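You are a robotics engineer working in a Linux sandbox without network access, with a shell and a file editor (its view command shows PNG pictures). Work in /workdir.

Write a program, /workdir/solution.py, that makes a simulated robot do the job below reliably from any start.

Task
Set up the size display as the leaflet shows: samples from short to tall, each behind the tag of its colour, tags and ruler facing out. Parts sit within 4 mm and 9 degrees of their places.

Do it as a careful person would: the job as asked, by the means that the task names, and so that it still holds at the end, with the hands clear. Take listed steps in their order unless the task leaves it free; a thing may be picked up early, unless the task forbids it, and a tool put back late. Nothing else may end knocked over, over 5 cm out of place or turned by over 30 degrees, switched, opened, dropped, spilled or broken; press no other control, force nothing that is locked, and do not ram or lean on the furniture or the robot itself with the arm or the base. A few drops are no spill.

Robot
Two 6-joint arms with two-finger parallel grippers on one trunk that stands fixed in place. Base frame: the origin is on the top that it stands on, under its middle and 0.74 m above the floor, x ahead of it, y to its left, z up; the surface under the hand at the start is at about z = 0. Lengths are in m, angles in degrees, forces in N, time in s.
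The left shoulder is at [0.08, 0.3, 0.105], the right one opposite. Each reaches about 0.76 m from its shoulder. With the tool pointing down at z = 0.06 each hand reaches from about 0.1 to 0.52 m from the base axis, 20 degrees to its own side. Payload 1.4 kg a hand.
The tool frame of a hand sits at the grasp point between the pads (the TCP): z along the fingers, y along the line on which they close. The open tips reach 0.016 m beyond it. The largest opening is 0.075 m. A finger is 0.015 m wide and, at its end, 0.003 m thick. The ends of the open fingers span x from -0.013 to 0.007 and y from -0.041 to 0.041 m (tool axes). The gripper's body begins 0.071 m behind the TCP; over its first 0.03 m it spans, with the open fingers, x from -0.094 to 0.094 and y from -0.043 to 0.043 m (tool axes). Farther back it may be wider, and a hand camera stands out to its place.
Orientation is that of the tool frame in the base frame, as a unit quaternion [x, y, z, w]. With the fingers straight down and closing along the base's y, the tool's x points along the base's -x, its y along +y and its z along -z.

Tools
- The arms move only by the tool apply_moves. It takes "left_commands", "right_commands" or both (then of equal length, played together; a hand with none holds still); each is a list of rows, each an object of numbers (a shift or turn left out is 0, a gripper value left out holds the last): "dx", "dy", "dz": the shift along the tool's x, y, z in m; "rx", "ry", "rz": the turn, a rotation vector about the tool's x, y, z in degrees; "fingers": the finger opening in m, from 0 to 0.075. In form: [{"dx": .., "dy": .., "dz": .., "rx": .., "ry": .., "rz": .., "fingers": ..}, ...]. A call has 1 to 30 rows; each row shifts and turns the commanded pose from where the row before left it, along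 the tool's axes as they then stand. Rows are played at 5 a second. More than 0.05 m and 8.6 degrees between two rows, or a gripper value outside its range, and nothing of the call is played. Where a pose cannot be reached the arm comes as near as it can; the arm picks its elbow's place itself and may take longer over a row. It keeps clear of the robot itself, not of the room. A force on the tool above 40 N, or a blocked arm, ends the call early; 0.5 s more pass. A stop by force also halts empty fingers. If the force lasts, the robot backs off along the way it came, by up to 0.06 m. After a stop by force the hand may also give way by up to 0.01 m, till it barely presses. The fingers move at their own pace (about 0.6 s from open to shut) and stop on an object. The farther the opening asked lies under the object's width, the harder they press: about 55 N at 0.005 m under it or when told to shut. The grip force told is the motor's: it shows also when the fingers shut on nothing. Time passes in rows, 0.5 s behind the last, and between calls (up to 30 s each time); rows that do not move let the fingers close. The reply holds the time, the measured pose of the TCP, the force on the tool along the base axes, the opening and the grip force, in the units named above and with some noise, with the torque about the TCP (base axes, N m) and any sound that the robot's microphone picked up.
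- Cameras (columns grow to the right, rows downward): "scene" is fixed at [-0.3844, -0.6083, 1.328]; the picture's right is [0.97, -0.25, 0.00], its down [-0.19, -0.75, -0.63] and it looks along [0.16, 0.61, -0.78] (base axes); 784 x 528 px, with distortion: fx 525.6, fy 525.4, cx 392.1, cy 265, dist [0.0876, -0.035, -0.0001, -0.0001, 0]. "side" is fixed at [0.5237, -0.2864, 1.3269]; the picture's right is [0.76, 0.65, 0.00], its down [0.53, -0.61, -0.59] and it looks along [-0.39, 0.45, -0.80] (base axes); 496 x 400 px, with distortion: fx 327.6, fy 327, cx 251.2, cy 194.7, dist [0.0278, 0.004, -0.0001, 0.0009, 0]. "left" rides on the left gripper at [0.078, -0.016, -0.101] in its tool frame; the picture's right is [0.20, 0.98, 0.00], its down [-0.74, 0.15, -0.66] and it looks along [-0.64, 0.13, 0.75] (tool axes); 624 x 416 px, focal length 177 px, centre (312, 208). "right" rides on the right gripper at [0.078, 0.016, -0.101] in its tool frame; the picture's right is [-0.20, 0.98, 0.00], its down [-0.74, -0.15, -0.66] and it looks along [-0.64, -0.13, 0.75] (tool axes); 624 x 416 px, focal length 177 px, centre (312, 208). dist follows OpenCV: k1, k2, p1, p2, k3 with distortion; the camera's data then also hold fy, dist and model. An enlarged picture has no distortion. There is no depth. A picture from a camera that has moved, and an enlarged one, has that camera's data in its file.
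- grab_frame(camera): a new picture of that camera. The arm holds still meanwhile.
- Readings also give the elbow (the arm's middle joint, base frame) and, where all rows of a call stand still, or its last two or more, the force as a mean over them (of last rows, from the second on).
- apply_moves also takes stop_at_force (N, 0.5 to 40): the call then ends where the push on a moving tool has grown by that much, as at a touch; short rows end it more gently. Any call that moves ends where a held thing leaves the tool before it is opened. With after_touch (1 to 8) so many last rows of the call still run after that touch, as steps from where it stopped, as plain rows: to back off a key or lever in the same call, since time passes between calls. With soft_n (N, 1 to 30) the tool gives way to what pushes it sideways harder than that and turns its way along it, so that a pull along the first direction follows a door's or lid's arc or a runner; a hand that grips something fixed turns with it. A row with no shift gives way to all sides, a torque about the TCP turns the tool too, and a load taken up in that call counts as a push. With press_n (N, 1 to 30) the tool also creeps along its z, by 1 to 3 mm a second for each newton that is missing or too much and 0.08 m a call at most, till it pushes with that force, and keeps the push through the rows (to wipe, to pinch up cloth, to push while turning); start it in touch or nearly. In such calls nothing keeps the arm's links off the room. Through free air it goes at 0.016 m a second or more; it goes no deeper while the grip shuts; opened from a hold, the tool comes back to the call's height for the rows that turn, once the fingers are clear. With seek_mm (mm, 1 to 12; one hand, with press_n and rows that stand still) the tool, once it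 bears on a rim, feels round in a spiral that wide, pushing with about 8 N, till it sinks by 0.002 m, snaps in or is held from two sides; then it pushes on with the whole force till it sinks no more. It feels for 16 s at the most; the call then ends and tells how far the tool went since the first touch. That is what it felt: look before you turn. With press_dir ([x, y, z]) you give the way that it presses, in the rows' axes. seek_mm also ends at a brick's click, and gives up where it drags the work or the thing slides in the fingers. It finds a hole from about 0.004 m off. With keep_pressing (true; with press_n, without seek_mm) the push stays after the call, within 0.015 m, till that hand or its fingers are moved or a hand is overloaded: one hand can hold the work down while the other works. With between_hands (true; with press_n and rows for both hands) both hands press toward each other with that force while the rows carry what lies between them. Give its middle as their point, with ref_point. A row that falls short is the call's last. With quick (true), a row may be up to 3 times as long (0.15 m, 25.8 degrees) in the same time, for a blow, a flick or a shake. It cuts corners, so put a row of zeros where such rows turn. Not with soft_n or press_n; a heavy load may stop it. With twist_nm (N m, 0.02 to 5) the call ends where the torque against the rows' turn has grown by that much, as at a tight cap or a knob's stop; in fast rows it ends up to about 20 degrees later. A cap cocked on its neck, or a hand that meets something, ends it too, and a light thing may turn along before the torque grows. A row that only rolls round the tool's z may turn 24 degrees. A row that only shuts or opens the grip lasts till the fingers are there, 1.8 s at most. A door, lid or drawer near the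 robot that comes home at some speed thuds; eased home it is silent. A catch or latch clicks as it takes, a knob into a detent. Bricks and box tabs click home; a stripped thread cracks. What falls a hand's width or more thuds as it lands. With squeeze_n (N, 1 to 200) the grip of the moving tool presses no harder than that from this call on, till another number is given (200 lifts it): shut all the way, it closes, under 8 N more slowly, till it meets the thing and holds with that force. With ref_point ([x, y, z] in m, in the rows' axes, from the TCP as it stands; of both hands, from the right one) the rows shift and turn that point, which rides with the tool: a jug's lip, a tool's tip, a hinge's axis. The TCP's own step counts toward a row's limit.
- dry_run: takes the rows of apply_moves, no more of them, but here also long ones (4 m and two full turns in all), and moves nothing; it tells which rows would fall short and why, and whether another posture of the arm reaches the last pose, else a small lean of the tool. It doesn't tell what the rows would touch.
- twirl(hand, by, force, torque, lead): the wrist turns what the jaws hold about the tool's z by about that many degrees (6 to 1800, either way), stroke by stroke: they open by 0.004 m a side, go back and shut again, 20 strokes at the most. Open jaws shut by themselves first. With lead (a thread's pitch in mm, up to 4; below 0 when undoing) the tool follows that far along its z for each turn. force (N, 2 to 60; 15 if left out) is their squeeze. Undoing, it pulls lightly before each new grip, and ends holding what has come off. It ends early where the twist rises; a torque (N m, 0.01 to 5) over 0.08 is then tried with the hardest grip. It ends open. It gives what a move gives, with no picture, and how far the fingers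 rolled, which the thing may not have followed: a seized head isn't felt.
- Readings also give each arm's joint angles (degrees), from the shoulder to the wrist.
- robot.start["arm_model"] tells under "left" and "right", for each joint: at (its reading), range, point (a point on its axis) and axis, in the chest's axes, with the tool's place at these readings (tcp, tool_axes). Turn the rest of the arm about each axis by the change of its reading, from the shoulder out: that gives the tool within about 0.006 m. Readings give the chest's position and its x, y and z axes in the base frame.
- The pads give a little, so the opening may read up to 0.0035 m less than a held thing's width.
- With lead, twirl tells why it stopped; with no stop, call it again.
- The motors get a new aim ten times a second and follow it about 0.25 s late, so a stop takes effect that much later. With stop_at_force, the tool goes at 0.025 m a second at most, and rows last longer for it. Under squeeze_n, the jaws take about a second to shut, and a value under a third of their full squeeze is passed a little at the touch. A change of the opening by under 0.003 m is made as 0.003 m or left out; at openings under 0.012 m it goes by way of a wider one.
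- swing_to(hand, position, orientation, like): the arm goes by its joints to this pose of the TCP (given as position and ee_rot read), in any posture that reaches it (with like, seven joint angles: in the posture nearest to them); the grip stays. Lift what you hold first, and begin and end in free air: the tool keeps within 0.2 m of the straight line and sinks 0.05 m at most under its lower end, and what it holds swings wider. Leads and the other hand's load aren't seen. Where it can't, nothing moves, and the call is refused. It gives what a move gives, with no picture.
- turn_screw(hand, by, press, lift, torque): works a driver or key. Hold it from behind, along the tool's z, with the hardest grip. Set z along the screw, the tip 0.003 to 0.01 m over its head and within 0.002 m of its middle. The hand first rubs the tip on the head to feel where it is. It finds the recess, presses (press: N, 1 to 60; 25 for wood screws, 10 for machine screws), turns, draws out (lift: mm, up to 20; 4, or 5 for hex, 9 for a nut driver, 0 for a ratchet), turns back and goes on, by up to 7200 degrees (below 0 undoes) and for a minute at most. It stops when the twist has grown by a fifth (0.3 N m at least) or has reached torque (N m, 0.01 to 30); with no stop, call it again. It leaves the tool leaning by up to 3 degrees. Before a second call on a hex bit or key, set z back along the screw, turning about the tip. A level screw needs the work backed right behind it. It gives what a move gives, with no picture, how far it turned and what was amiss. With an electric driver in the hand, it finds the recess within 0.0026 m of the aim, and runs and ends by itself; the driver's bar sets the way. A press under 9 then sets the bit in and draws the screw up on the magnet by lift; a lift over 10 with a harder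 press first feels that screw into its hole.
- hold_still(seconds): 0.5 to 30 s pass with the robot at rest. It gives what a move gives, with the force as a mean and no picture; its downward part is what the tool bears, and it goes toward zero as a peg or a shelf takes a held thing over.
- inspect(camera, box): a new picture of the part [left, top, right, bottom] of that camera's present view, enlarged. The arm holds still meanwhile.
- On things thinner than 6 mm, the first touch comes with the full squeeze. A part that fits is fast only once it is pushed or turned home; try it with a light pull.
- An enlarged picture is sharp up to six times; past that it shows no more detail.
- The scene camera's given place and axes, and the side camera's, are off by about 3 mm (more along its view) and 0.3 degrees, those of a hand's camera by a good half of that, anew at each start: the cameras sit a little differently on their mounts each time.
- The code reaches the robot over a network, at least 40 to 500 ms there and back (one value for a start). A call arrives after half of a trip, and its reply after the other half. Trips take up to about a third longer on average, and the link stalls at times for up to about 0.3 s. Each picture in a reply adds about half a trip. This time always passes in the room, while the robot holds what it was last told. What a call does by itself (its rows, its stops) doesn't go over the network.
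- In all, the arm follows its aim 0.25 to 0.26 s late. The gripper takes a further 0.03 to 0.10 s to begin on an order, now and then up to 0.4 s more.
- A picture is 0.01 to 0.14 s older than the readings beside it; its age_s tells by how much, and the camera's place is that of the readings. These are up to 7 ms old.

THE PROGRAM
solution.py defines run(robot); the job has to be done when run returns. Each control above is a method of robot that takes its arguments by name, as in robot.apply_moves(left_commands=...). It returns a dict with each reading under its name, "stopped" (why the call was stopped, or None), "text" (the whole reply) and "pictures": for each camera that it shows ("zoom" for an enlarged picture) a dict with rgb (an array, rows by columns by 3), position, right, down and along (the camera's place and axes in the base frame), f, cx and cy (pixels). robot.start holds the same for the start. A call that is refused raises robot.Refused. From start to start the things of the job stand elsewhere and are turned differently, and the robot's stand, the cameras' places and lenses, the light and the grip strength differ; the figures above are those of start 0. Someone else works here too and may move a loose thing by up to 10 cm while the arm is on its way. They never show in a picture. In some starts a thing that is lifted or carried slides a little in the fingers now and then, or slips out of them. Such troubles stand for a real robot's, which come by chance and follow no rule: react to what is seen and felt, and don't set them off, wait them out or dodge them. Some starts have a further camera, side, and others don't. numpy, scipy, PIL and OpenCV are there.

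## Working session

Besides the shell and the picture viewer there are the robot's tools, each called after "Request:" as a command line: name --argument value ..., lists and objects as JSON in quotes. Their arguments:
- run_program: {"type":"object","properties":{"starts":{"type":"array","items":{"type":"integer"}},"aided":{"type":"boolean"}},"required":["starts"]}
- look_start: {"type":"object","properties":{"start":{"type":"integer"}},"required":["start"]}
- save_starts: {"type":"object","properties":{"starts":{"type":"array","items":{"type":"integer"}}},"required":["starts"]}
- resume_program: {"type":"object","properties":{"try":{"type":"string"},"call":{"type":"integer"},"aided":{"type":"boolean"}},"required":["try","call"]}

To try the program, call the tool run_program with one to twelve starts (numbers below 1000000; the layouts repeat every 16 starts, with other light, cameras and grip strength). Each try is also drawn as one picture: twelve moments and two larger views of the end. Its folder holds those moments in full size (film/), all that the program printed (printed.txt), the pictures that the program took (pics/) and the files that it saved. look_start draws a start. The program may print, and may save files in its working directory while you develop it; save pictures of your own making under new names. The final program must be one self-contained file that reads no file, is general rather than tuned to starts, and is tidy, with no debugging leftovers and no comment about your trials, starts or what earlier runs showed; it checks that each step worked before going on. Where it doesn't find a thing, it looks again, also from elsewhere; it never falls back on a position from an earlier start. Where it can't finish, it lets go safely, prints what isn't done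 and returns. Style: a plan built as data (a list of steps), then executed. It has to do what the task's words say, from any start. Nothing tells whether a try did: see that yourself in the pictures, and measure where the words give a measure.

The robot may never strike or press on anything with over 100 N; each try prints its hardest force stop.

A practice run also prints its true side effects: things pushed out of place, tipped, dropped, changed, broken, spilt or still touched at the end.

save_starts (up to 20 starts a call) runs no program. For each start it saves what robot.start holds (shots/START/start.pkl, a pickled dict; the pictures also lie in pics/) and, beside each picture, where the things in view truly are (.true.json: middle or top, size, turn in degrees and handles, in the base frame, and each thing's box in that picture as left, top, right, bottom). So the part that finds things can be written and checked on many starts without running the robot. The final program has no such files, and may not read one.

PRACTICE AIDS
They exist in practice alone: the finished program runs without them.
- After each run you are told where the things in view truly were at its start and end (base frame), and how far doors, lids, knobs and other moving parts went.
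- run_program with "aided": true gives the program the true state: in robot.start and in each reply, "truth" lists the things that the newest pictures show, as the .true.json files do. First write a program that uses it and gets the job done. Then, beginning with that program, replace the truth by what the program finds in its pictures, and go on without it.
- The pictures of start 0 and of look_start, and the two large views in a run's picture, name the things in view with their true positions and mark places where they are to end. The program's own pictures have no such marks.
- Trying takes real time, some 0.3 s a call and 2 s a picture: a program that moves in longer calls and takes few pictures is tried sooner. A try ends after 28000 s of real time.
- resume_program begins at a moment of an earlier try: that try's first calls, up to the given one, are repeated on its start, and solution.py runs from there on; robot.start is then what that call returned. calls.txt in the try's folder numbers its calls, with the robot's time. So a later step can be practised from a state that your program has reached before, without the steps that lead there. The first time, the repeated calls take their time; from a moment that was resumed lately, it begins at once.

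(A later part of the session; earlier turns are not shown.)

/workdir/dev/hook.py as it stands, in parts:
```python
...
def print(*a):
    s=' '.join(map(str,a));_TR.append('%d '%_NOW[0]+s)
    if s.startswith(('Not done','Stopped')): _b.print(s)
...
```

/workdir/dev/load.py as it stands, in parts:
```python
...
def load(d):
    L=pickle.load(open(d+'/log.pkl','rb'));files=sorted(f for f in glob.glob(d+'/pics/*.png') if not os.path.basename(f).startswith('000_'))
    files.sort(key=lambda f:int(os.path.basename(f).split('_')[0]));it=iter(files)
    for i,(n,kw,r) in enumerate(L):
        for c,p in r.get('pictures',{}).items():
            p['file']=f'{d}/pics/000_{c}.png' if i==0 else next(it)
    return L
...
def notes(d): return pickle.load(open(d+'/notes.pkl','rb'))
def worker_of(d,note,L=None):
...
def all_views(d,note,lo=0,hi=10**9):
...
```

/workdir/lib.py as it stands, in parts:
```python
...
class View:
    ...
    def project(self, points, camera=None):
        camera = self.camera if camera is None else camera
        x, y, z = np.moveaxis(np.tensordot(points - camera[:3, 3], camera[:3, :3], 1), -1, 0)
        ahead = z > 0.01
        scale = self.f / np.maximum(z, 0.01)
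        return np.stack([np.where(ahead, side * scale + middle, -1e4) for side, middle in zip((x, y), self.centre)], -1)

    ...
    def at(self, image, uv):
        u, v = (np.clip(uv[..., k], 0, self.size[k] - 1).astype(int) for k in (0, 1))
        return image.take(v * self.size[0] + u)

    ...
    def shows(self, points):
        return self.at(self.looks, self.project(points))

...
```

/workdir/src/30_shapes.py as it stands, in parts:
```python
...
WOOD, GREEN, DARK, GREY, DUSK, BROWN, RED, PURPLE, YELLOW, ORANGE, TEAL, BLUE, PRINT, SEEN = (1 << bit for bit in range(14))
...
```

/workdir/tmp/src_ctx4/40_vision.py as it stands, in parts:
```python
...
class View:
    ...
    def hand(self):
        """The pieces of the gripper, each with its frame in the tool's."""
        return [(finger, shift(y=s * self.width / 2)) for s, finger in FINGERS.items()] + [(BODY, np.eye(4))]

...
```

View /workdir/tmp/a.png

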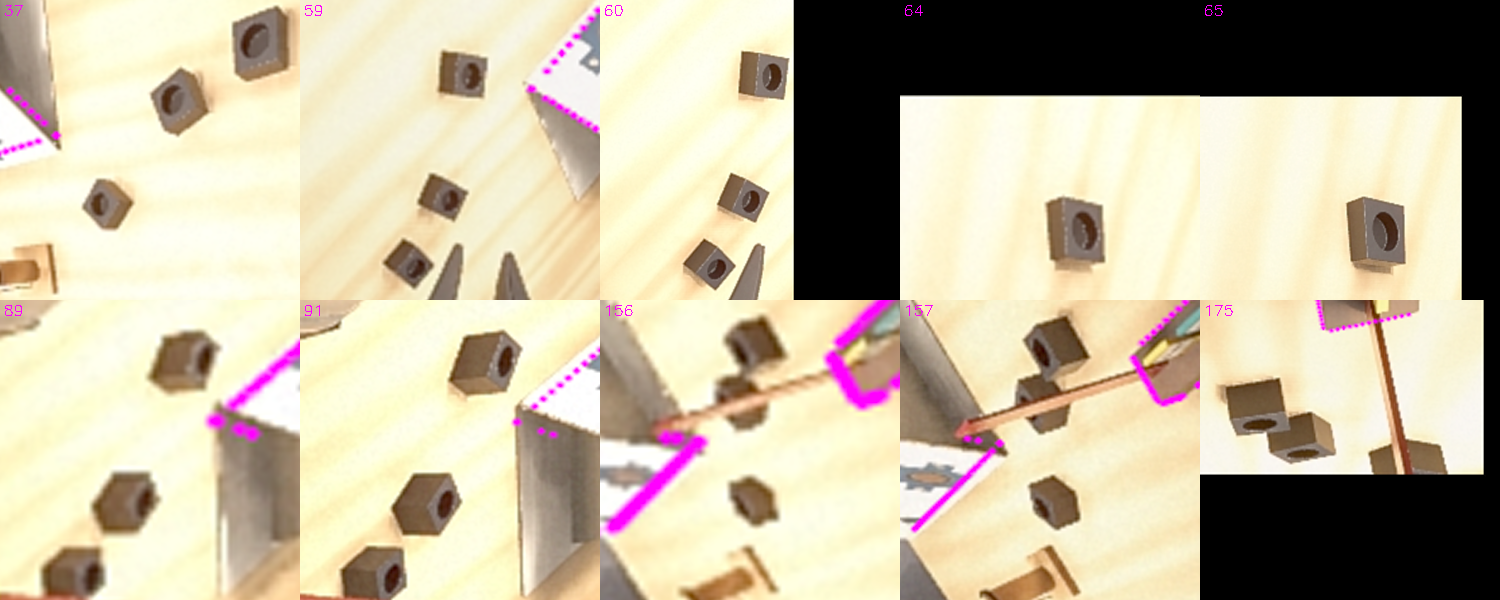

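```bash
cd /workdir/dev; export OMP_NUM_THREADS=1; sed -n 1,12p ../src/30_shapes.py; cat > t_150b.py <<'EOF'
from load import *
d='/workdir/runs/026_start150';N=notes(d)[0];w=worker_of(d,N)
V=all_views(d,N,0,236)
print([a.gains for a in w.arms])
names='WOOD GREEN BROWN DARK GREY DUSK RED ORANGE YELLOW TEAL BLUE PURPLE PRINT'.split()
for p in ((.288,.694),(.362,.604),(.385,.529),(.572,.559),(.098,.458)):
    P=np.array([[*p,z] for z in(.008,.015,.022)]);rows=[]
    for v in V:
        s=v.shows(P)
        if s[1]:
            hsv=cv2.cvtColor(np.minimum(v.at(v.rgb,v.project(P))*v.arm.gains,255).astype(np.float32)[None],cv2.COLOR_RGB2HSV)[0][1]
            rows.append('%d%s:%d/%.2f/%d:%s'%(v.call,v.arm.hand[0],*hsv,'+'.join(n[:3] for n in names if s[1]&globals()[n])))
    print(p,' '.join(rows[:14]))
EOF
python3 t_150b.py
```

```text
# ---------------------------------------------------------------- shapes

# What a pixel can show. Each is one bit, so that a surface may look like several of them.
WOOD, GREEN, DARK, GREY, DUSK, BROWN, RED, PURPLE, YELLOW, ORANGE, TEAL, BLUE, PRINT, SEEN = (1 << bit for bit in range(14))
BLACK = DARK | GREY | DUSK      # black things mirror the lamps and the bench
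UP = np.array([0.0, 0, 1])


def outside(beyond):
    """The signed distance from a box, given how far beyond it a point is along each axis."""
    return norm(np.maximum(beyond, 0)) + np.minimum(reduce(np.maximum, np.moveaxis(beyond, -1, 0)), 0)

[array([0.92 , 1.011, 1.086]), array([0.897, 1.013, 1.116])]Traceback (most recent call last):
  File "/workdir/dev/t_150b.py", line 11, in <module>
    hsv=cv2.cvtColor(np.minimum(v.at(v.rgb,v.project(P))*v.arm.gains,255).astype(np.float32)[None],cv2.COLOR_RGB2HSV)[0][1]
        ~~~~~~~~~~~~^^^^^^^^^^^^^^^^^^^^^^^^^^^^^^^^^^^^^^^^^^^^^^^^^^^^^^^^^^^^^^^^^^^^^^^^^^^^^^^^^^^^^^^^^^^^^^^^^
cv2.error: OpenCV(4.12.0) /io/opencv/modules/imgproc/src/color.simd_helpers.hpp:92: error: (-15:Bad number of channels) in function 'cv::impl::{anonymous}::CvtHelper<VScn, VDcn, VDepth, sizePolicy>::CvtHelper(cv::InputArray, cv::OutputArray, int) [with VScn = cv::impl::{anonymous}::Set<3, 4>; VDcn = cv::impl::{anonymous}::Set<3>; VDepth = cv::impl::{anonymous}::Set<0, 5>; cv::impl::{anonymous}::SizePolicy sizePolicy = cv::impl::<unnamed>::NONE; cv::InputArray = const cv::_InputArray&; cv::OutputArray = const cv::_OutputArray&]'
> Invalid number of channels in input image:
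>     'VScn::contains(scn)'
> where
>     'scn' is 1
```

```bash
cd /workdir/dev; export OMP_NUM_THREADS=1; sed -i 's/v.at(v.rgb,v.project(P))\*v.arm.gains/np.stack([v.at(v.rgb[...,c].copy(),v.project(P)) for c in range(3)],-1)*v.arm.gains/' t_150b.py; python3 t_150b.py; cat t_sv.py
```

```text
[array([0.92 , 1.011, 1.086]), array([0.897, 1.013, 1.116])]
(0.288, 0.694) 37l:21/0.21/77:BRO 38l:6/0.11/41:DAR 42l:18/0.20/68:BRO+DAR 44l:23/0.15/69:BRO+DAR 59l:11/0.19/76:BRO 60l:16/0.18/66:BRO+DAR 89r:29/0.45/87:BRO+PRI 91r:32/0.42/87:WOO+DUS 156r:30/0.49/91:BRO+PRI 157r:27/0.46/78:BRO+DUS 175l:14/0.75/91:ORA
(0.362, 0.604) 12l:28/0.46/71:BRO+DAR 37l:18/0.18/72:BRO 39l:18/0.12/71:BRO+DAR 59l:14/0.21/66:BRO+DAR 60l:14/0.23/56:BRO+DAR 64l:19/0.24/62:BRO+DAR 65l:11/0.13/58:BRO+DAR 89r:29/0.42/89:BRO+DUS+PRI 91r:31/0.36/78:BRO+DUS 156r:31/0.30/224: 157r:29/0.36/215: 175l:34/0.54/70:WOO+DUS
(0.385, 0.529) 32l:16/0.22/61:BRO+DAR 34l:23/0.16/67:BRO+DAR 37l:10/0.15/71:BRO+DAR 39l:18/0.12/71:BRO+DAR+GRE 59l:16/0.23/53:BRO+DAR 60l:12/0.24/48:BRO+DAR 64l:12/0.24/59:BRO+DAR 65l:13/0.16/54:BRO+DAR 89r:29/0.40/72:BRO+PRI 91r:29/0.38/62:BRO+DAR+DUS 94r:13/0.50/144:BRO+RED 96r:14/0.53/132:BRO 156r:27/0.46/66:BRO+DAR 157r:30/0.46/60:DAR+DUS
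(0.572, 0.559) 32l:354/0.11/77: 33l:12/0.08/37:DAR 64l:15/0.13/87:BRO 66l:334/0.09/70:DAR+GRE 89r:22/0.35/72:BRO 91r:34/0.44/63:DAR+DUS 94r:26/0.46/64:BRO+DAR 96r:31/0.40/64:BRO+DAR+DUS 151r:23/0.35/70:BRO 152r:32/0.30/84:WOO 156r:20/0.31/70:BRO 157r:32/0.40/55:BRO+DAR+DUS 166l:27/0.13/100:BRO 179l:32/0.48/65:DAR+DUS
(0.098, 0.458) 22l:190/0.06/155:GRE+PRI 32l:17/0.04/77:GRE+PRI 37l:34/0.03/107:GRE+PRI 42l:27/0.09/68:DAR+GRE 44l:35/0.04/78:GRE 49l:15/0.10/57:DAR+GRE 54l:10/0.09/51:DAR+GRE 55l:30/0.10/54:DAR+GRE 59l:26/0.03/112:GRE+PRI 60l:59/0.03/131:GRE+PRI 64l:136/0.01/147:GRE+PRI 65l:141/0.01/148:GRE+PRI 89r:28/0.21/110:BRO 91r:37/0.16/102:WOO
from load import *
import lib,time
lib.print=lambda *a:None
for d in sys.argv[1:]:
    d='/workdir/runs/'+d;N=notes(d)[0];V=all_views(d,N,0,N['call'])
    for dk in ((DARK,DARK|GREY),(DARK,DARK|GREY,BLACK),(DARK,BLACK)):
        lib.DARKS=dk
        w=worker_of(d,N);S=w.scene;true=S.like(PLINTH);S.things=S.others(*true)
        G=S.glimpses(PLINTH,V,[np.eye(4)],S.free(),13)
        print(d[-8:],len(true),[('%.2f'%merit(g))+('*' if any(norm((g.pose-t.pose)[:3,3])<.01 for t in true) else '') for g in G[:8]])
    del V
```

```bash
cd /workdir/dev; export OMP_NUM_THREADS=1; cat > t_expo.py <<'EOF'
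import glob,cv2,numpy as np,os
for d in sorted(glob.glob('/workdir/runs/0[12]*_start*')+glob.glob('/workdir/shots/*')):
    out=[]
    for c in('left','right'):
        f=d+'/pics/000_%s.png'%c
        if not os.path.exists(f): continue
        im=cv2.imread(f)[...,::-1].astype(float);v=im.max(-1);b=im[v>=np.percentile(v,50)]
        out.append('%3d %3d %3d %2d%%'%(*np.median(b,0),100*(v>250).mean()))
    if out: print(os.path.basename(d)[-8:].split('t')[-1],' | '.join(out))
EOF
python3 t_expo.py | sort -n | uniq | awk '{printf "%-42s%s", $0, (NR%3?"   ":"\n")}'
```

```text
0 180 166 140  0% | 165 146 114  0%          1 203 183 154 12% | 165 147 115  0%          2 191 174 149  2% | 171 145 110  0%       
3 217 210 186  9% | 215 199 177  7%          4 212 181 143  1% | 186 165 136  0%          5 194 178 154 10% | 170 162 154  0%       
6 173 157 131  0% | 151 145 124  0%          7 175 154 124  0% | 183 152 113  0%          8 181 156 119  0% | 180 156 128  0%       
9 208 184 150  0% | 204 183 160  0%          10 171 150 117  0% | 175 148 122  0%         11 245 232 195 22% | 215 195 165  8%      
12 206 185 162  6% | 170 154 136  0%         13 206 189 160  1% | 197 171 138  0%         14 253 212 155 29% | 220 179 145 10%      
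15 188 176 148  0% | 147 135 111  0%         32 187 172 139  0% | 173 158 128  0%         33 171 167 150  0% | 179 148 120  0%      
34 162 155 137  0% | 160 151 126  0%         35 156 141 117  0% | 180 144 113  0%         36 217 194 156  1% | 226 199 170 12%      
37 174 161 146  0% | 158 152 145  0%         38 152 134 112  0% | 157 126 102  0%         39 252 216 166 27% | 183 146 104  0%      
40 209 190 153  3% | 192 167 144  0%         41 175 151 116  0% | 155 133 115  0%         42 170 161 140  0% | 146 129 117  0%      
43 219 185 145  2% | 184 172 149  0%         44 179 164 141  0% | 168 155 140  0%         45 167 156 131  0% | 200 171 144  1%      
46 239 203 161 12% | 188 154 129  0%         47 207 159 119  0% | 163 138 110  0%         48 216 206 183 15% | 166 152 122  0%      
49 197 178 151  0% | 186 161 129  0%         57 203 172 137  0% | 176 149 124  0%         61 190 169 141  0% | 196 161 128  0%      
62 184 159 128  0% | 189 162 143  0%         64 166 158 137  0% | 163 146 133  0%         65 164 152 136  0% | 175 161 141  0%      
70 206 179 146  2% | 191 163 142  0%         73 183 155 120  0% | 183 152 116  0%         82 168 158 141  0% | 201 170 136  0%      
83 233 214 179 14% | 221 212 188 13%         85 197 181 153  0% | 198 180 159  0%         86 169 153 139  0% | 172 140 115  0%      
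88 175 159 121  0% | 170 147 118  0%         91 204 177 150  0% | 219 194 174  9%         98 181 167 146  0% | 198 182 145  0%      
99 201 186 166  7% | 192 164 143  0%         100 233 192 148  7% | 174 148 118  0%        102 187 168 149  2% | 184 155 132  0%     
103 184 162 130  0% | 215 180 139  3%        104 165 146 115  0% | 158 136 108  0%        106 164 157 130  0% | 221 190 168 12%     
107 201 178 151  1% | 158 136 121  0%        108 204 189 176  8% | 218 197 181  4%        112 195 178 156  0% | 209 179 142  1%     
113 205 207 191 11% | 196 180 154  0%        115 189 177 164  0% | 198 185 170  3%        117 217 188 162 13% | 175 162 148  0%     
119 178 161 131  0% | 184 151 112  0%        121 211 171 125  2% | 201 152 115  1%        122 196 187 162  0% | 208 183 160  1%     
130 175 170 155  0% | 201 175 148  0%        132 202 176 143  0% | 161 140 118  0%        134 188 171 143  0% | 211 180 146  6%     
136 208 183 138 10% | 164 138 107  0%        139 209 183 149  0% | 186 172 157  0%        140 204 186 156  7% | 185 166 142  0%     
141 180 166 132  0% | 176 148 120  0%        142 174 151 118  0% | 185 159 134  0%        143 205 168 129  0% | 191 166 140  0%     
146 167 165 143  0% | 193 163 123  0%        147 173 166 149  0% | 172 156 143  0%        149 198 177 160  0% | 208 187 175  3%     
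150 197 175 144  7% | 216 176 139  5%        157 207 180 145  7% | 185 154 128  0%        
```

```bash
cd /workdir/runs; sed -n '/STEP ruler/,/glimpses/p' 026_start150/trace.txt | cut -c1-150 | head -48; cat ../dev/sf.py
```

```text
1167 STEP ruler
1167   take ruler [319.8 390.9   3.4] left 1.93 32 3 True
1172    see tag rack 1.0 6 [ 0.1 -0.  -0.  -0.  -0.  -0.6] 0
1173    see tag rack 1.0 6 [ 0.1 -0.  -0.   0.  -0.   0. ] 0
1178    land [-0.6  1.   0.6 -0.2  0.  -0.2]
1179    width 2.0999999999999996 3.0
1182    held 0.42 18 [-0.3 -0.3  0.1 -0.1 -0.   0.1] True 0.42
1182   entry 0.16 [14.  0.  0.] [ 0. 13.  0.] in tool [-0.8 -0.   0.5]
1186    see display board 0.98 61 [ 1.4 -0.8 -0.1 -0.   0.1 -0.2] 0
1187    held 0.52 15 [ 0.1 -0.1  0.   0.   0.1  0.1] True 0.52
1187    see display board 0.97 59 [-0.7 -0.5 -0.8  0.   0.1 -0.2] 0
1190    held 0.52 12 [-0.1 -0.2  0.1 -0.   0.   0. ] True 0.52
1190    see display board 0.98 63 [-0.3 -0.2 -0.3  0.  -0.  -0.1] 0
1193      over [-5.  -0.4  2. ] [-0.2 13.1  0. ] [ 0.  -0.9 -0.3  0.1 -0.4 -0.2]
1194      dip  [-5.8 -0.2 -0.6] [-0.3 13.   0.2] [-0.1  1.3 -0.4 -0.3 -0.3 -0.2]
1195      dip  [-5.3  0.3 -0.8] [-0.4 13.   0. ] [-0.   1.7 -0.  -0.8 -0.3 -0.1]
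1201      over [-5.1  1.9  2.8] [ 0.1 13.2  0. ] [ 0.1  0.6 -0.6  0.3 -0.8 -0.3]
1202      dip  [-4.8  2.3 -0.9] [-0.4 13.1 -0.1] [ 0.2  1.  -0.4 -0.7 -0.8 -0.3]
1203      dip  [-6.   2.3 -0.6] [-0.5 13.1 -0. ] [ 0.   1.2  0.2 -1.2 -0.8 -0.2]
1209      over [-5.2 -1.3  0.7] [-0.1 13.2 -0. ] [-0.1 -0.8  0.2 -0.5  0.4 -0.2]
1210      dip  [-5.9 -1.6 -0.6] [-0.2 13.1 -0. ] [-0.1  1.3 -0.  -0.5  0.4 -0.1]
1211      dip  [-5.8 -1.2 -0.7] [-0.3 13.5 -0.1] [ 0.   1.8  0.1 -0.7  0.1 -0.2]
1211   TROUBLE the ruler missed its seat
1213   entry 0.15 [14.  0.  0.] [ 0. 13.  0.] in tool [-0.8  0.   0.5]
1216    see display board 0.98 62 [-0.  -0.   0.6 -0.1  0.1  0.2] 0
1217    held 0.52 14 [-0.1 -0.2  0.1 -0.   0.   0. ] True 0.52
1217    see display board 0.98 62 [-0.3 -0.3 -0.3 -0.   0.1 -0.1] 0
1220    held 0.81 25 [ -1.2  -1.1   1.1   0.  -13.9  -0. ] False 0.55
1220    see display board 0.95 61 [ 0.4 -0.1 -0.5  0.  -0.  -0.2] 0
1230   TROUBLE the left hand did not get to its place
1232   entry 0.31 [14.  0.  0.] [ 0. 13.  0.] in tool [-0.9  0.   0.3]
1235    see display board 0.92 88 [ 0.8  1.1  1.  -0.1 -0.1  0.3] 0
1236    held 0.8 28 [-0.1 -0.4  0.1 -0.1  0.1  0.1] True 0.8
1236    see display board 0.82 77 [-0.1  0.3  0.3 -0.1 -0.2  0.2] 0
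1239    held 0.87 27 [-0.3 -0.7  0.1 -0.3  0.3  0.1] False 0.81
1239    see display board 0.9 89 [ 0.5  0.1  0.2 -0.1 -0.2 -0. ] 0
1248   TROUBLE the left hand did not get to its place
1250   entry 0.11 [14.  0.  0.] [ 0. 13.  0.] in tool [-0.9 -0.   0.3]
1254    see tag rack 0.86 55 [ 0.1  0.2 -0.2  0.1  0.1 -0.5] 0
1255    held 0.7 28 [-0.1 -0.4  0.1 -0.2  0.2  0.2] True 0.7
1255    see tag rack 0.89 54 [ 0.4  0.2  0.5  0.1  0.1 -0. ] 2
1257    held 0.87 33 [-0.2 -0.7  0.1 -0.4  0.6  0.5] False 0.74
1257    see tag rack 0.6 39 [-1.5 -1.4 -0.9  0.1 -0.1 -0.6] 0
1260      over [-5.3 -0.2  1.2] [-0.  13.  -0.2] [ 0.  -0.3 -0.5  0.6  0.6 -0.3]
1261      dip  [-6.4  0.6  0.9] [-0.2 13.2 -0.2] [ 0.   1.4  0.5 -0.7  0.4 -0.1]
1262      dip  [-6.5  0.7  0.7] [-0.7 13.2 -0.8] [ 0.   2.1  1.1 -1.3  0.4  0.4]
1269      over [-4.3  0.3  0.9] [-0.1 13.1 -0. ] [ 0.5 -0.4 -0.5  0.5  0.3 -0.5]
1270      dip  [-4.7  0.8  0.6] [-0.3 13.1 -0.2] [ 0.4  1.3 -0.2 -0.8  0.3 -0.2]
from load import *
# sf.py run call[:index] ... : overlays of single-view fits
F=fits('/workdir/runs/'+sys.argv[1]);T=[]
for a in sys.argv[2:]:
    c,_,k=a.partition(':');f=[f for f in F if f['call']==int(c)][int(k or 0)];T.append(show_fit(f))
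while len(T)%2: T.append(T[0]*0)
cv2.imwrite('/workdir/tmp/a.png',np.vstack([np.hstack(T[i:i+2]) for i in range(0,len(T),2)])[...,::-1])
```

```bash
cd /workdir/dev; export OMP_NUM_THREADS=1; python3 sf.py 026_start150 1173 1182 1187:0 1187:-1 1217:0 1220:-2; sed -n "/STEP pill capsule's/,/STEP match/p" ../runs/026_start150/trace.txt | cut -c1-130 | head -40
```

```text
1528 STEP pill capsule's tag
1528   take pill capsule's tag [308.2 338.8  11.7] left 1.87 16 4 True
1534    see tag rack 0.69 72 [ 3.6 -3.7  3.2  0.   0.2  0.1] 2
1535    see tag rack 0.53 52 [-3.3 -0.2 -1.4  0.3 -0.2 -0.2] 1
1540    land [-0.7 -0.2 -0.4 -0.1  0.  -0.2]
1541    width 3.2 4.0
1544    held 0.2 5 [ 0.1 -0.4  0.2  0.1  0.1  0.1] True 0.2
1544   entry 0.17 [18.  0.  0.] [ 0. 13.  0.] in tool [-1.   0.   0.3]
1548    see display board 0.79 104 [-2.  -0.6 -0.9  0.   0.2  0.1] 1
1549    held 0.24 6 [ 0.2 -0.4  0.2  0.1 -0.  -0.1] True 0.24
1549    see display board 0.82 89 [0.3 0.  0.2 0.  0.  0. ] 0
1552    held 0.25 6 [-0.9 -0.8  0.2  0.1 -0.3 -0.1] True 0.25
1552    see display board 0.78 80 [-1.1  0.6  0.8  0.1 -0.   0.3] 0
1557      over [-3.6 -0.   0.3] [ 0.  12.8  0.2] [ 0.2  0.5 -0.5 -0.3 -0.3  0.1]
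1558      dip  [-3.7  0.5 -2.6] [-0.4 12.7  0.1] [ 0.2  0.8 -0.3 -0.6 -0.3  0.1]
1559      wall [ 0.2 -0.3 -4.8] [-0.6 11.7  0.1] [ 0.3  0.6 -0.4  0.4 -0.7 -0. ]
1560      push [ 5.  -0.4 -5.7] [-0.6 10.6 -0.2] [ 0.2  0.6 -0.5  0.6 -0.6  0.1]
1562      up   [4.4 0.3 0.2] [ 0.4 -0.2 -0.7] [ 0.4  2.2  0.7 -1.7 -1.7 -0.3]
1563      home [ 3.3  0.4 -0.1] [ 0.4 -0.  -0.6] [ 0.6  2.7  2.6 -2.6  1.   0.6]
1563   TROUBLE the pill capsule's tag did not go in
1565   entry 0.17 [18.  0.  0.] [ 0. 13.  0.] in tool [-1.   0.   0.3]
1569    see display board 0.81 94 [ 0.7 -0.1 -0.7  0.   0.1 -0.3] 0
1570    held 0.31 8 [ 0.6 -0.5  0.3  0.1  0.2 -0. ] True 0.31
1570    see display board 0.8 82 [-0.1  0.1  0.2 -0.  -0.   0. ] 0
1572    held 0.2 5 [ 0.3 -0.2  0.2  0.1  0.   0. ] True 0.2
1572    see display board 0.75 77 [ 0.3 -0.   0.2  0.  -0.1  0.2] 0
1577      over [-4.   0.4  3.2] [ 0.1 12.8  0.1] [ 0.1 -0.7 -0.5  0.5 -0.5  0.1]
1578      dip  [-3.7  0.4 -3.5] [-0.8 12.7  0. ] [ 0.1  0.7 -0.5 -0.6 -0.5  0.1]
1579      wall [ 0.3 -1.2 -5.1] [-1.1 11.6 -0.2] [ 0.1  0.6 -0.6  0.3 -0.6  0.2]
1580      push [ 3.4 -0.1 -5.3] [-1.2 11.1 -0.2] [ 0.1  0.3 -0.2  0.1 -1.2 -0. ]
1582      up   [ 3.3 -0.1  0.4] [ 0.2 -0.  -0.9] [ 0.4  2.   0.9 -1.8 -2.  -0. ]
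1584      home [ 1.9 -0.   0.1] [ 0.2  0.2 -0.6] [ 0.6  2.6  2.7 -2.8  0.6  0.6]
1584   TROUBLE the pill capsule's tag did not go in
1586   entry 0.17 [18.  0.  0.] [ 0. 13.  0.] in tool [-1.   0.   0.3]
1590    see display board 0.81 95 [ 0.2 -0.1 -0.3 -0.   0.1 -0.2] 0
1591    held 0.24 6 [ 0.2 -0.5  0.3  0.1  0.1 -0. ] True 0.24
1591    see display board 0.8 82 [-0.2  0.1  0.3  0.  -0.1  0.1] 0
1593    held 0.24 6 [ 0.1 -0.7  0.3  0.2 -0.  -0.1] True 0.24
1593    see display board 0.76 74 [ 0.  -0.5 -0.2 -0.1 -0.1  0.1] 0
1594      over [-4.4 -0.6  1.9] [ 0.1 12.8 -0.1] [-0.4  1.   0.2 -0.4  0.9  0.6]
```

View /workdir/tmp/a.png

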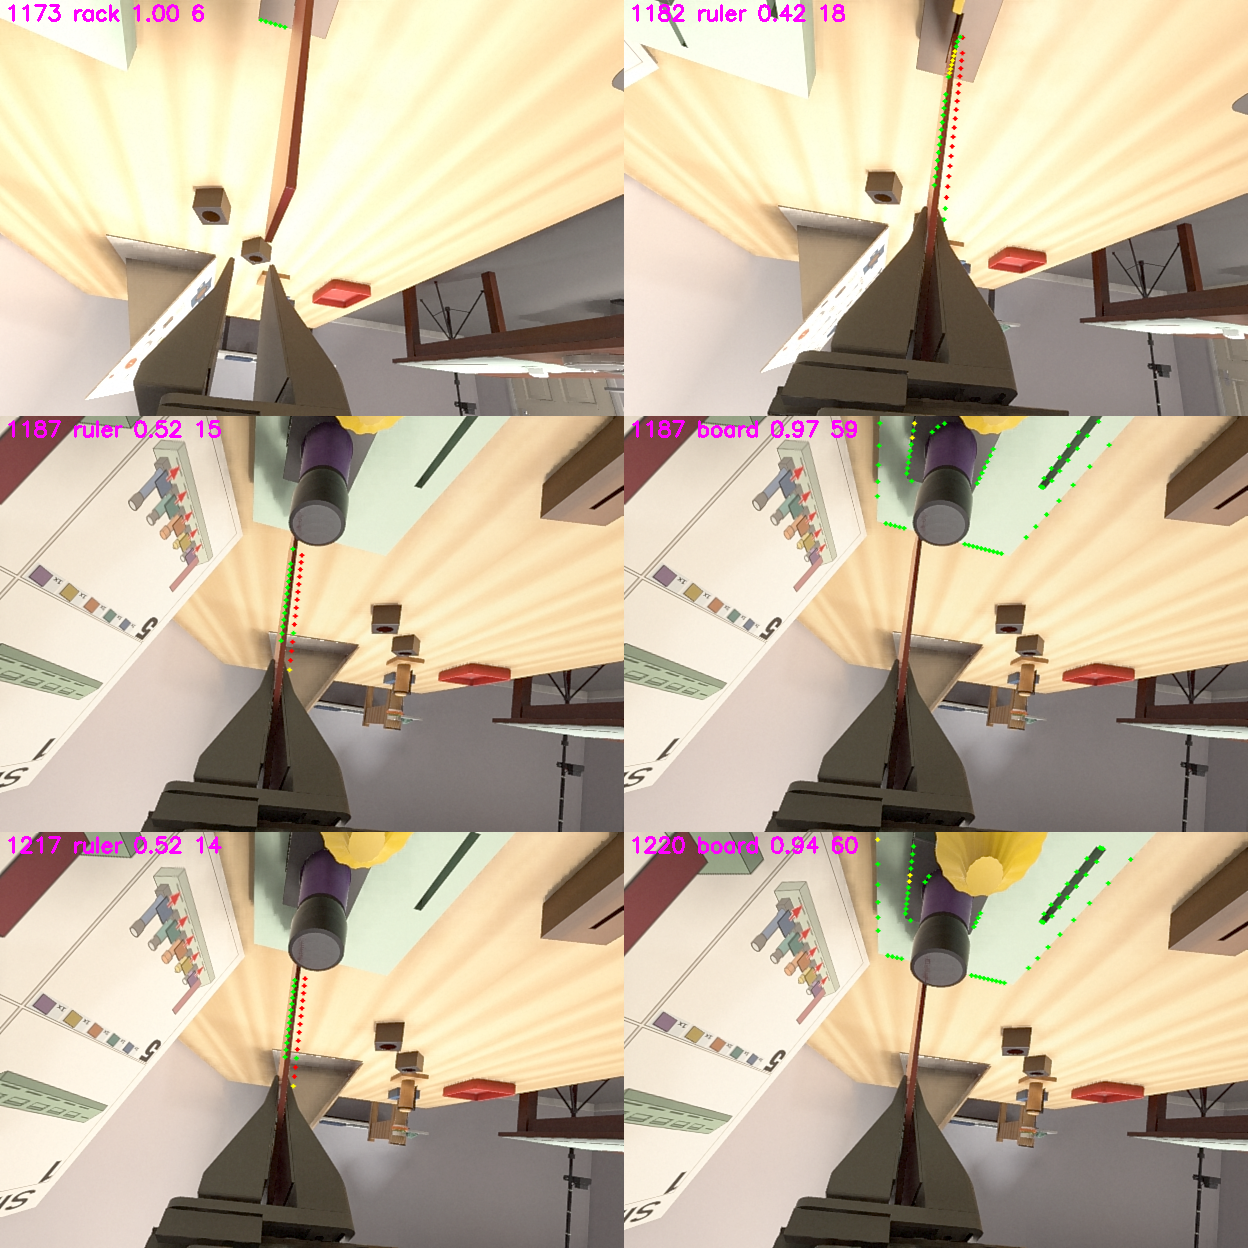

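```bash
cd /workdir/dev; export OMP_NUM_THREADS=1; python3 sf.py 026_start150 1535:1 1544 1552:0 1552:-1; sed -n "/STEP monocular's/,/STEP pen/p" ../runs/026_start142/trace.txt | cut -c1-130 | head -44
```

```text
817 STEP monocular's tag
817   take monocular's tag [235.4 305.8  11.5] left 3.02 24 4 True
821    see tag rack 0.83 76 [-6.8  0.6 -1.1 -0.   0.   0.2] 0
822    see tag rack 0.66 63 [-6.  -0.   0.6 -0.1  0.1  0. ] 1
827    land [ 0.3 -0.2 -0.2  0.1 -0.1 -0. ]
828    width 2.9 4.0
831    held 0.74 20 [ 1.8 -0.8  0.8  0.5  0.2 -0. ] True 0.74
831   entry 0.42 [-18.   0.   0.] [  0. -13.   0.] in tool [-0.9 -0.   0.4]
835    see display board 0.74 160 [-1.4 -0.2  0.1 -0.4 -0.   0. ] 0
836    held 0.67 16 [ 0.1 -0.6  0.3  0.2 -0.1 -0.2] True 0.67
836    see display board 0.7 122 [ 0.5  0.2 -0.6 -0.2 -0.1 -0.3] 0
838    held 0.74 14 [ 0.8 -0.7  0.4  0.5 -0.2 -0.3] False 0.68
838    see display board 0.68 92 [-1.3 -0.7  1.3 -0.3  0.1  0.2] 0
842      over [5.5 0.  1.6] [  0.  -13.3   0.1] [-0.1 -0.3 -0.4  0.7 -0.3  0.3]
843      dip  [ 5.   0.9 -4.1] [ -0.9 -13.1   0.2] [-0.2  0.5  0.5 -0.5 -0.3  0.4]
844      wall [ 4.9  0.1 -5.2] [ -1.  -13.1   0.2] [-0.1  0.4  0.3  0.8  2.   0.4]
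845      push [ 3.8  0.  -5.2] [ -1.  -12.8   0.4] [-0.   0.5  0.3  1.   2.7  0.2]
846      push [ 2.7  0.5 -5.3] [ -1.1 -12.5   0.4] [0.1 0.3 0.6 1.  3.4 0.3]
848      up   [ 2.4  0.9 -2.8] [ 0.4 -0.9  0.2] [-0.1  1.6  0.4 -0.7  3.1  0.3]
849      home [ 3.3  0.4 -3.2] [ 0.4 -1.1  0. ] [-0.3  2.3  2.3 -1.5  1.7 -0.5]
849   TROUBLE the monocular's tag did not go in
851   entry 0.44 [-18.   0.   0.] [  0. -13.   0.] in tool [-0.9  0.   0.4]
855    see display board 0.76 158 [-0.3  0.4 -0.   0.1  0.   0.2] 0
856    held 0.54 13 [-0.4  0.1 -0.1 -0.1  0.   0. ] True 0.54
856    see display board 0.69 107 [ 0.3  0.6 -0.6  0.2 -0.2 -0.3] 2
859    held 0.68 13 [ 1.2 -0.2  0.2  0.3  0.1 -0.1] True 0.68
859    see display board 0.7 96 [-0.9 -0.5  0.7 -0.2  0.2  0.2] 1
861      over [5.  0.1 1.7] [  0.  -13.   -0.2] [-0.1 -1.   0.8 -0.9  0.3  0.3]
862      dip  [ 3.7 -2.  -5.7] [ -1.1 -12.8   0.2] [-0.3  0.9  0.2 -0.8  0.3  0.3]
863      wall [ 4.  -2.5 -5.8] [ -1.4 -12.7   0.2] [-0.2  0.6  0.4  0.4  1.6  0.2]
864      push [ 2.9 -2.4 -5.9] [ -1.2 -12.5   0.2] [-0.1  0.8  0.3  0.7  2.4  0.3]
865      push [ 1.4 -2.1 -5.9] [ -1.3 -12.2   0.4] [-0.1  0.7  0.5  0.7  3.1  0.2]
867      up   [ 1.3 -1.9 -3.3] [-0.3 -0.7  0.4] [-0.2  1.6  0.6 -1.4  3.   0. ]
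868      home [ 2.1 -2.3 -3.7] [-0.3 -0.7  0.2] [-0.2  2.1  2.4 -2.1  1.4 -0.7]
868   TROUBLE the monocular's tag did not go in
870   entry 0.4 [-18.   0.   0.] [  0. -13.   0.] in tool [-0.9 -0.   0.4]
874    see display board 0.76 158 [ 0.5  0.   0.2 -0.  -0.   0.2] 0
875    held 0.48 11 [ 0.  0. -0. -0.  0.  0.] True 0.48
875    see display board 0.74 118 [-0.5 -0.1  0.5 -0.1  0.1 -0.1] 0
877    held 0.65 13 [-0.5  0.1 -0.4 -0.1  0.1 -0. ] True 0.65
877    see display board 0.68 106 [ 1.2 -0.6 -0.5 -0.1 -0.  -0.2] 2
881      over [ 4.6 -0.5  0.8] [  0.1 -12.9  -0.2] [-0.1 -0.6 -0.5  0.6  0.2  0.3]
882      dip  [ 4.8 -0.  -3.5] [ -0.8 -12.8  -0.1] [-0.1  0.4 -0.3 -0.7  0.3  0.3]
883      wall [ 3.  -0.7 -4.3] [ -1.1 -12.1   0.3] [ 0.   0.4 -0.2  0.7  1.2 -0.1]
```

View /workdir/tmp/a.png

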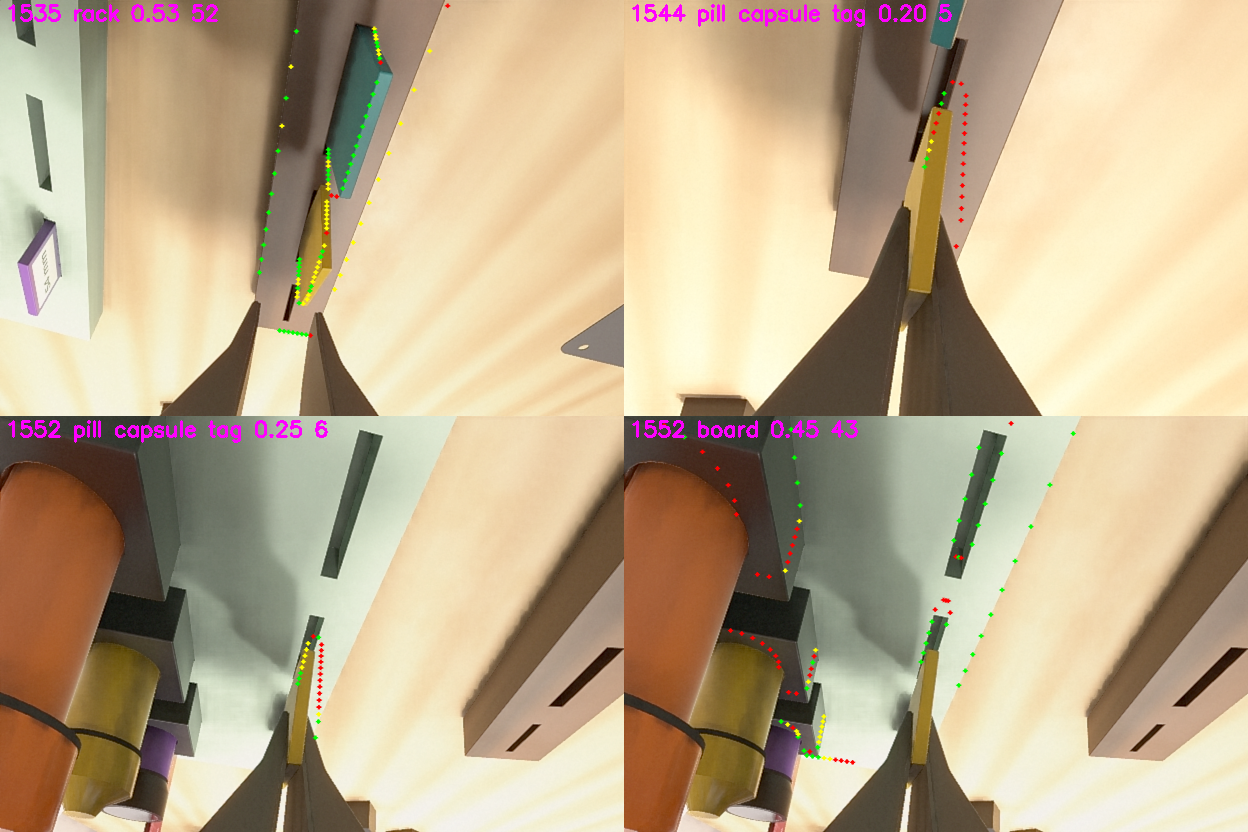

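```bash
cd /workdir/dev; export OMP_NUM_THREADS=1; python3 sf.py 026_start142 821:0 822:0 822:1 831 838:1 838:-3; cat t_hi.py | head -30; python3 - <<'EOF'
import pickle
L=pickle.load(open('/workdir/runs/025_start132/log.pkl','rb'))
for n,kw,r in L[1000:1100]:
    if r.get('truth'):
        t=[t for t in r['truth'] if 'tag' in t['name']];print(n,t[:1]);break
EOF
```

```text
from load import *
d='/workdir/runs/'+sys.argv[1];a,b=int(sys.argv[2]),int(sys.argv[3])
for m in moves(d):
    if a<=m['i']<=b: print(m['i'],len(m['aims'])-1,'aim step',((m['aims'][-1]-m['aims'][0])/DEG).round(2),'moved',((m['q']-m['q0'])/DEG).round(2),'lead',((m['aims'][-1]-m['q'])/DEG).round(2))
print((m['q']/DEG).round())
apply_moves [{'name': 'size tag', 'centre': [0.336, 0.364, 0.036], 'size': [0.036, 0.004, 0.04], 'yaw': -91.0, 'tilt': 0, 'foot_top_z': [0.016, 0.056]}]
```

View /workdir/tmp/a.png

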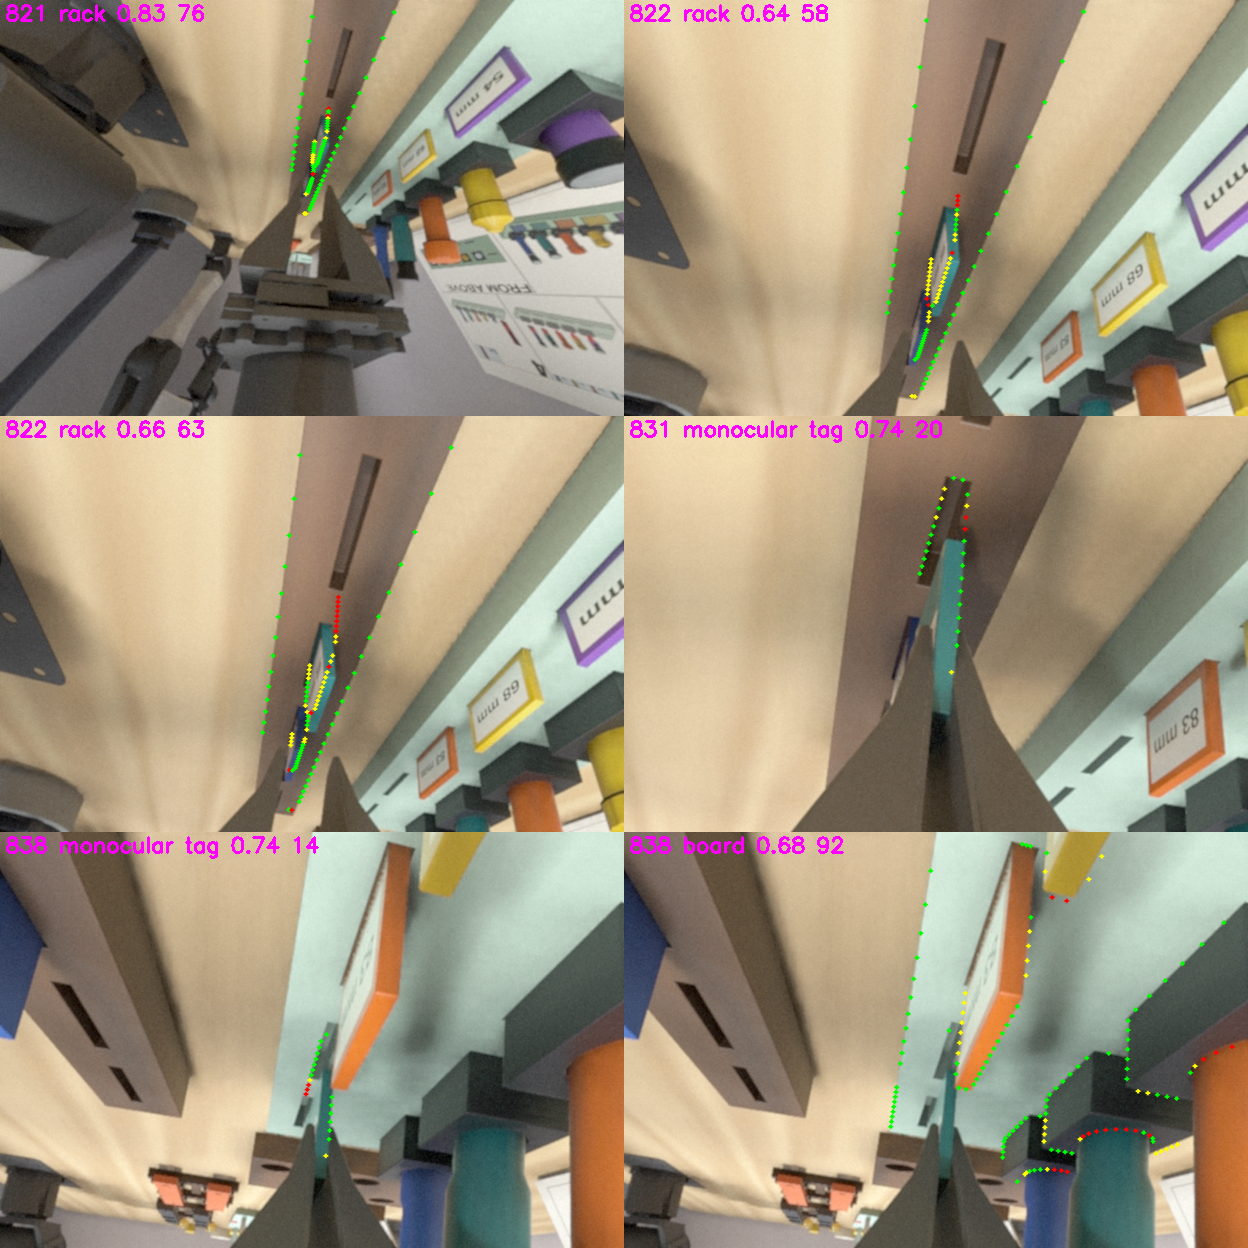

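```bash
cd /workdir; sed -n 12,98p src/30_shapes.py; for d in runs/0{16,17,18,19,20,23,25,26}_*; do [ -f $d/fits.pkl ] && echo -n "$(basename $d) "; done
```

```text
class Solid:
    """A convex piece of a thing."""

    def __init__(self, corners, colour=0):
        self.corners, self.colour = np.array(corners, float), colour
        self.planes = np.unique(ConvexHull(self.corners).equations.round(7), axis=0)

    def distance(self, points):
        return (points @ self.planes[:, :3].T + self.planes[:, 3]).max(-1)

    @cached_property
    def wires(self):
        """Points on the lines between all corners."""
        return np.vstack([np.linspace(a, b, int(norm(b - a) / (6 * MM)) + 2) for a, b in itertools.combinations(self.corners, 2)])

    def outline(self, eye):
        return []

    def hides(self, eye, points, margin):
        """Whether the piece, grown by the margin, lies between the eye and each point."""
        at_eye = self.planes[:, :3] @ eye + self.planes[:, 3] - margin
        rate = (points - eye) @ self.planes[:, :3].T
        crossing = -at_eye / np.where(np.abs(rate) < 1e-12, 1e-12, rate)
        return np.where(rate < 0, crossing, 0).max(-1) < np.minimum(np.where(rate < 0, 1, crossing).min(-1), 1)


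class Block(Solid):
    def __init__(self, length, width, bottom, top, colour):
        self.half = np.array([length, width, top - bottom]) * MM / 2
        self.middle = UP * (top + bottom) * MM / 2
        super().__init__(self.middle + self.half * list(itertools.product((-1, 1), repeat=3)), colour)

    def distance(self, points):
        return outside(np.abs(points - self.middle) - self.half)

    def outline(self, eye):
        """Points on the silhouette as the eye sees it, with the edges' directions and a way out of the piece."""
        axes, rows = np.eye(3), []
        for k, a, b in itertools.product(range(3), (-1, 1), (-1, 1)):
            first, second = a * axes[k - 1], b * axes[k - 2]
            middle = self.middle + (first + second) * self.half
            if ((eye - middle) @ first > 0) != ((eye - middle) @ second > 0):
                count = int(np.clip(self.half[k] / (1.5 * MM), 2, 28))
                rows += [(middle + t * self.half * axes[k], axes[k], unit(first + second))
                         for t in (np.arange(count) + 0.5) / count * 1.8 - 0.9]
        return rows


class Rod(Solid):
    def __init__(self, radius, bottom, top, colour):
        self.radius, self.ends = radius * MM, (bottom * MM, top * MM)
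        ring = self.radius / np.cos(np.pi / 12) * self.spokes(np.arange(12) * np.pi / 6)
        super().__init__([point + UP * z for point in ring for z in self.ends], colour)
        self.planes[:, 3] += np.where(np.abs(self.planes[:, Z]) < 0.5, 0.035 * self.radius, 0)

    @staticmethod
    def spokes(angles):
        return np.stack([np.cos(angles), np.sin(angles), np.zeros_like(angles)], -1)

    def distance(self, points):
        return outside(np.stack([norm(points[..., :2]) - self.radius,
                                 np.maximum(self.ends[0] - points[..., Z], points[..., Z] - self.ends[1])], -1))

    def outline(self, eye):
        toward = np.arctan2(eye[Y], eye[X])
        seen = np.arccos(min(self.radius / max(norm(eye[:2]), 1e-9), 1))
        count = int(np.clip((self.ends[1] - self.ends[0]) / (3 * MM), 2, 14))
        rows = [(out * self.radius + UP * z, UP, out) for out in self.spokes(toward + np.array([-seen, seen]))
                for z in np.linspace(*self.ends, count + 2)[1:-1] if seen > 0.2]
        for z, way in zip(self.ends, (-1, 1)):
            for out in self.spokes(toward + (np.arange(24) + 0.5) * np.pi / 12):
                point = out * self.radius + UP * z
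                if ((eye - point) @ out > 0) != ((eye[Z] - z) * way > 0):
                    rows.append((point, np.cross(UP, out), unit(out + way * UP)))
        return rows


def square_rim(x, y, length, width, z):
    rows = []
    for out in Rod.spokes(np.arange(4) * np.pi / 2):
        along, half = np.cross(UP, out), np.array([length, width, 0]) / 2
        steps = np.linspace(-0.75, 0.75, 6) if np.abs(along) @ half > 5 else [-0.3, 0, 0.3]
        rows += [((np.array([x, y, z]) + (out + t * along) * half) * MM, along, out) for t in steps]
    return rows

016_start0 016_start1 017_start64 017_start65 017_start70 017_start73 018_start82 018_start83 018_start85 018_start86 018_start88 018_start91 019_start104 019_start98 020_start100 020_start102 020_start103 020_start106 020_start107 020_start108 020_start99 023_start112 023_start113 023_start115 023_start117 023_start119 023_start121 023_start122 025_start130 025_start132 025_start134 025_start136 025_start139 025_start140 025_start141 026_start142 026_start143 026_start146 026_start147 026_start149 026_start150 026_start157 
```

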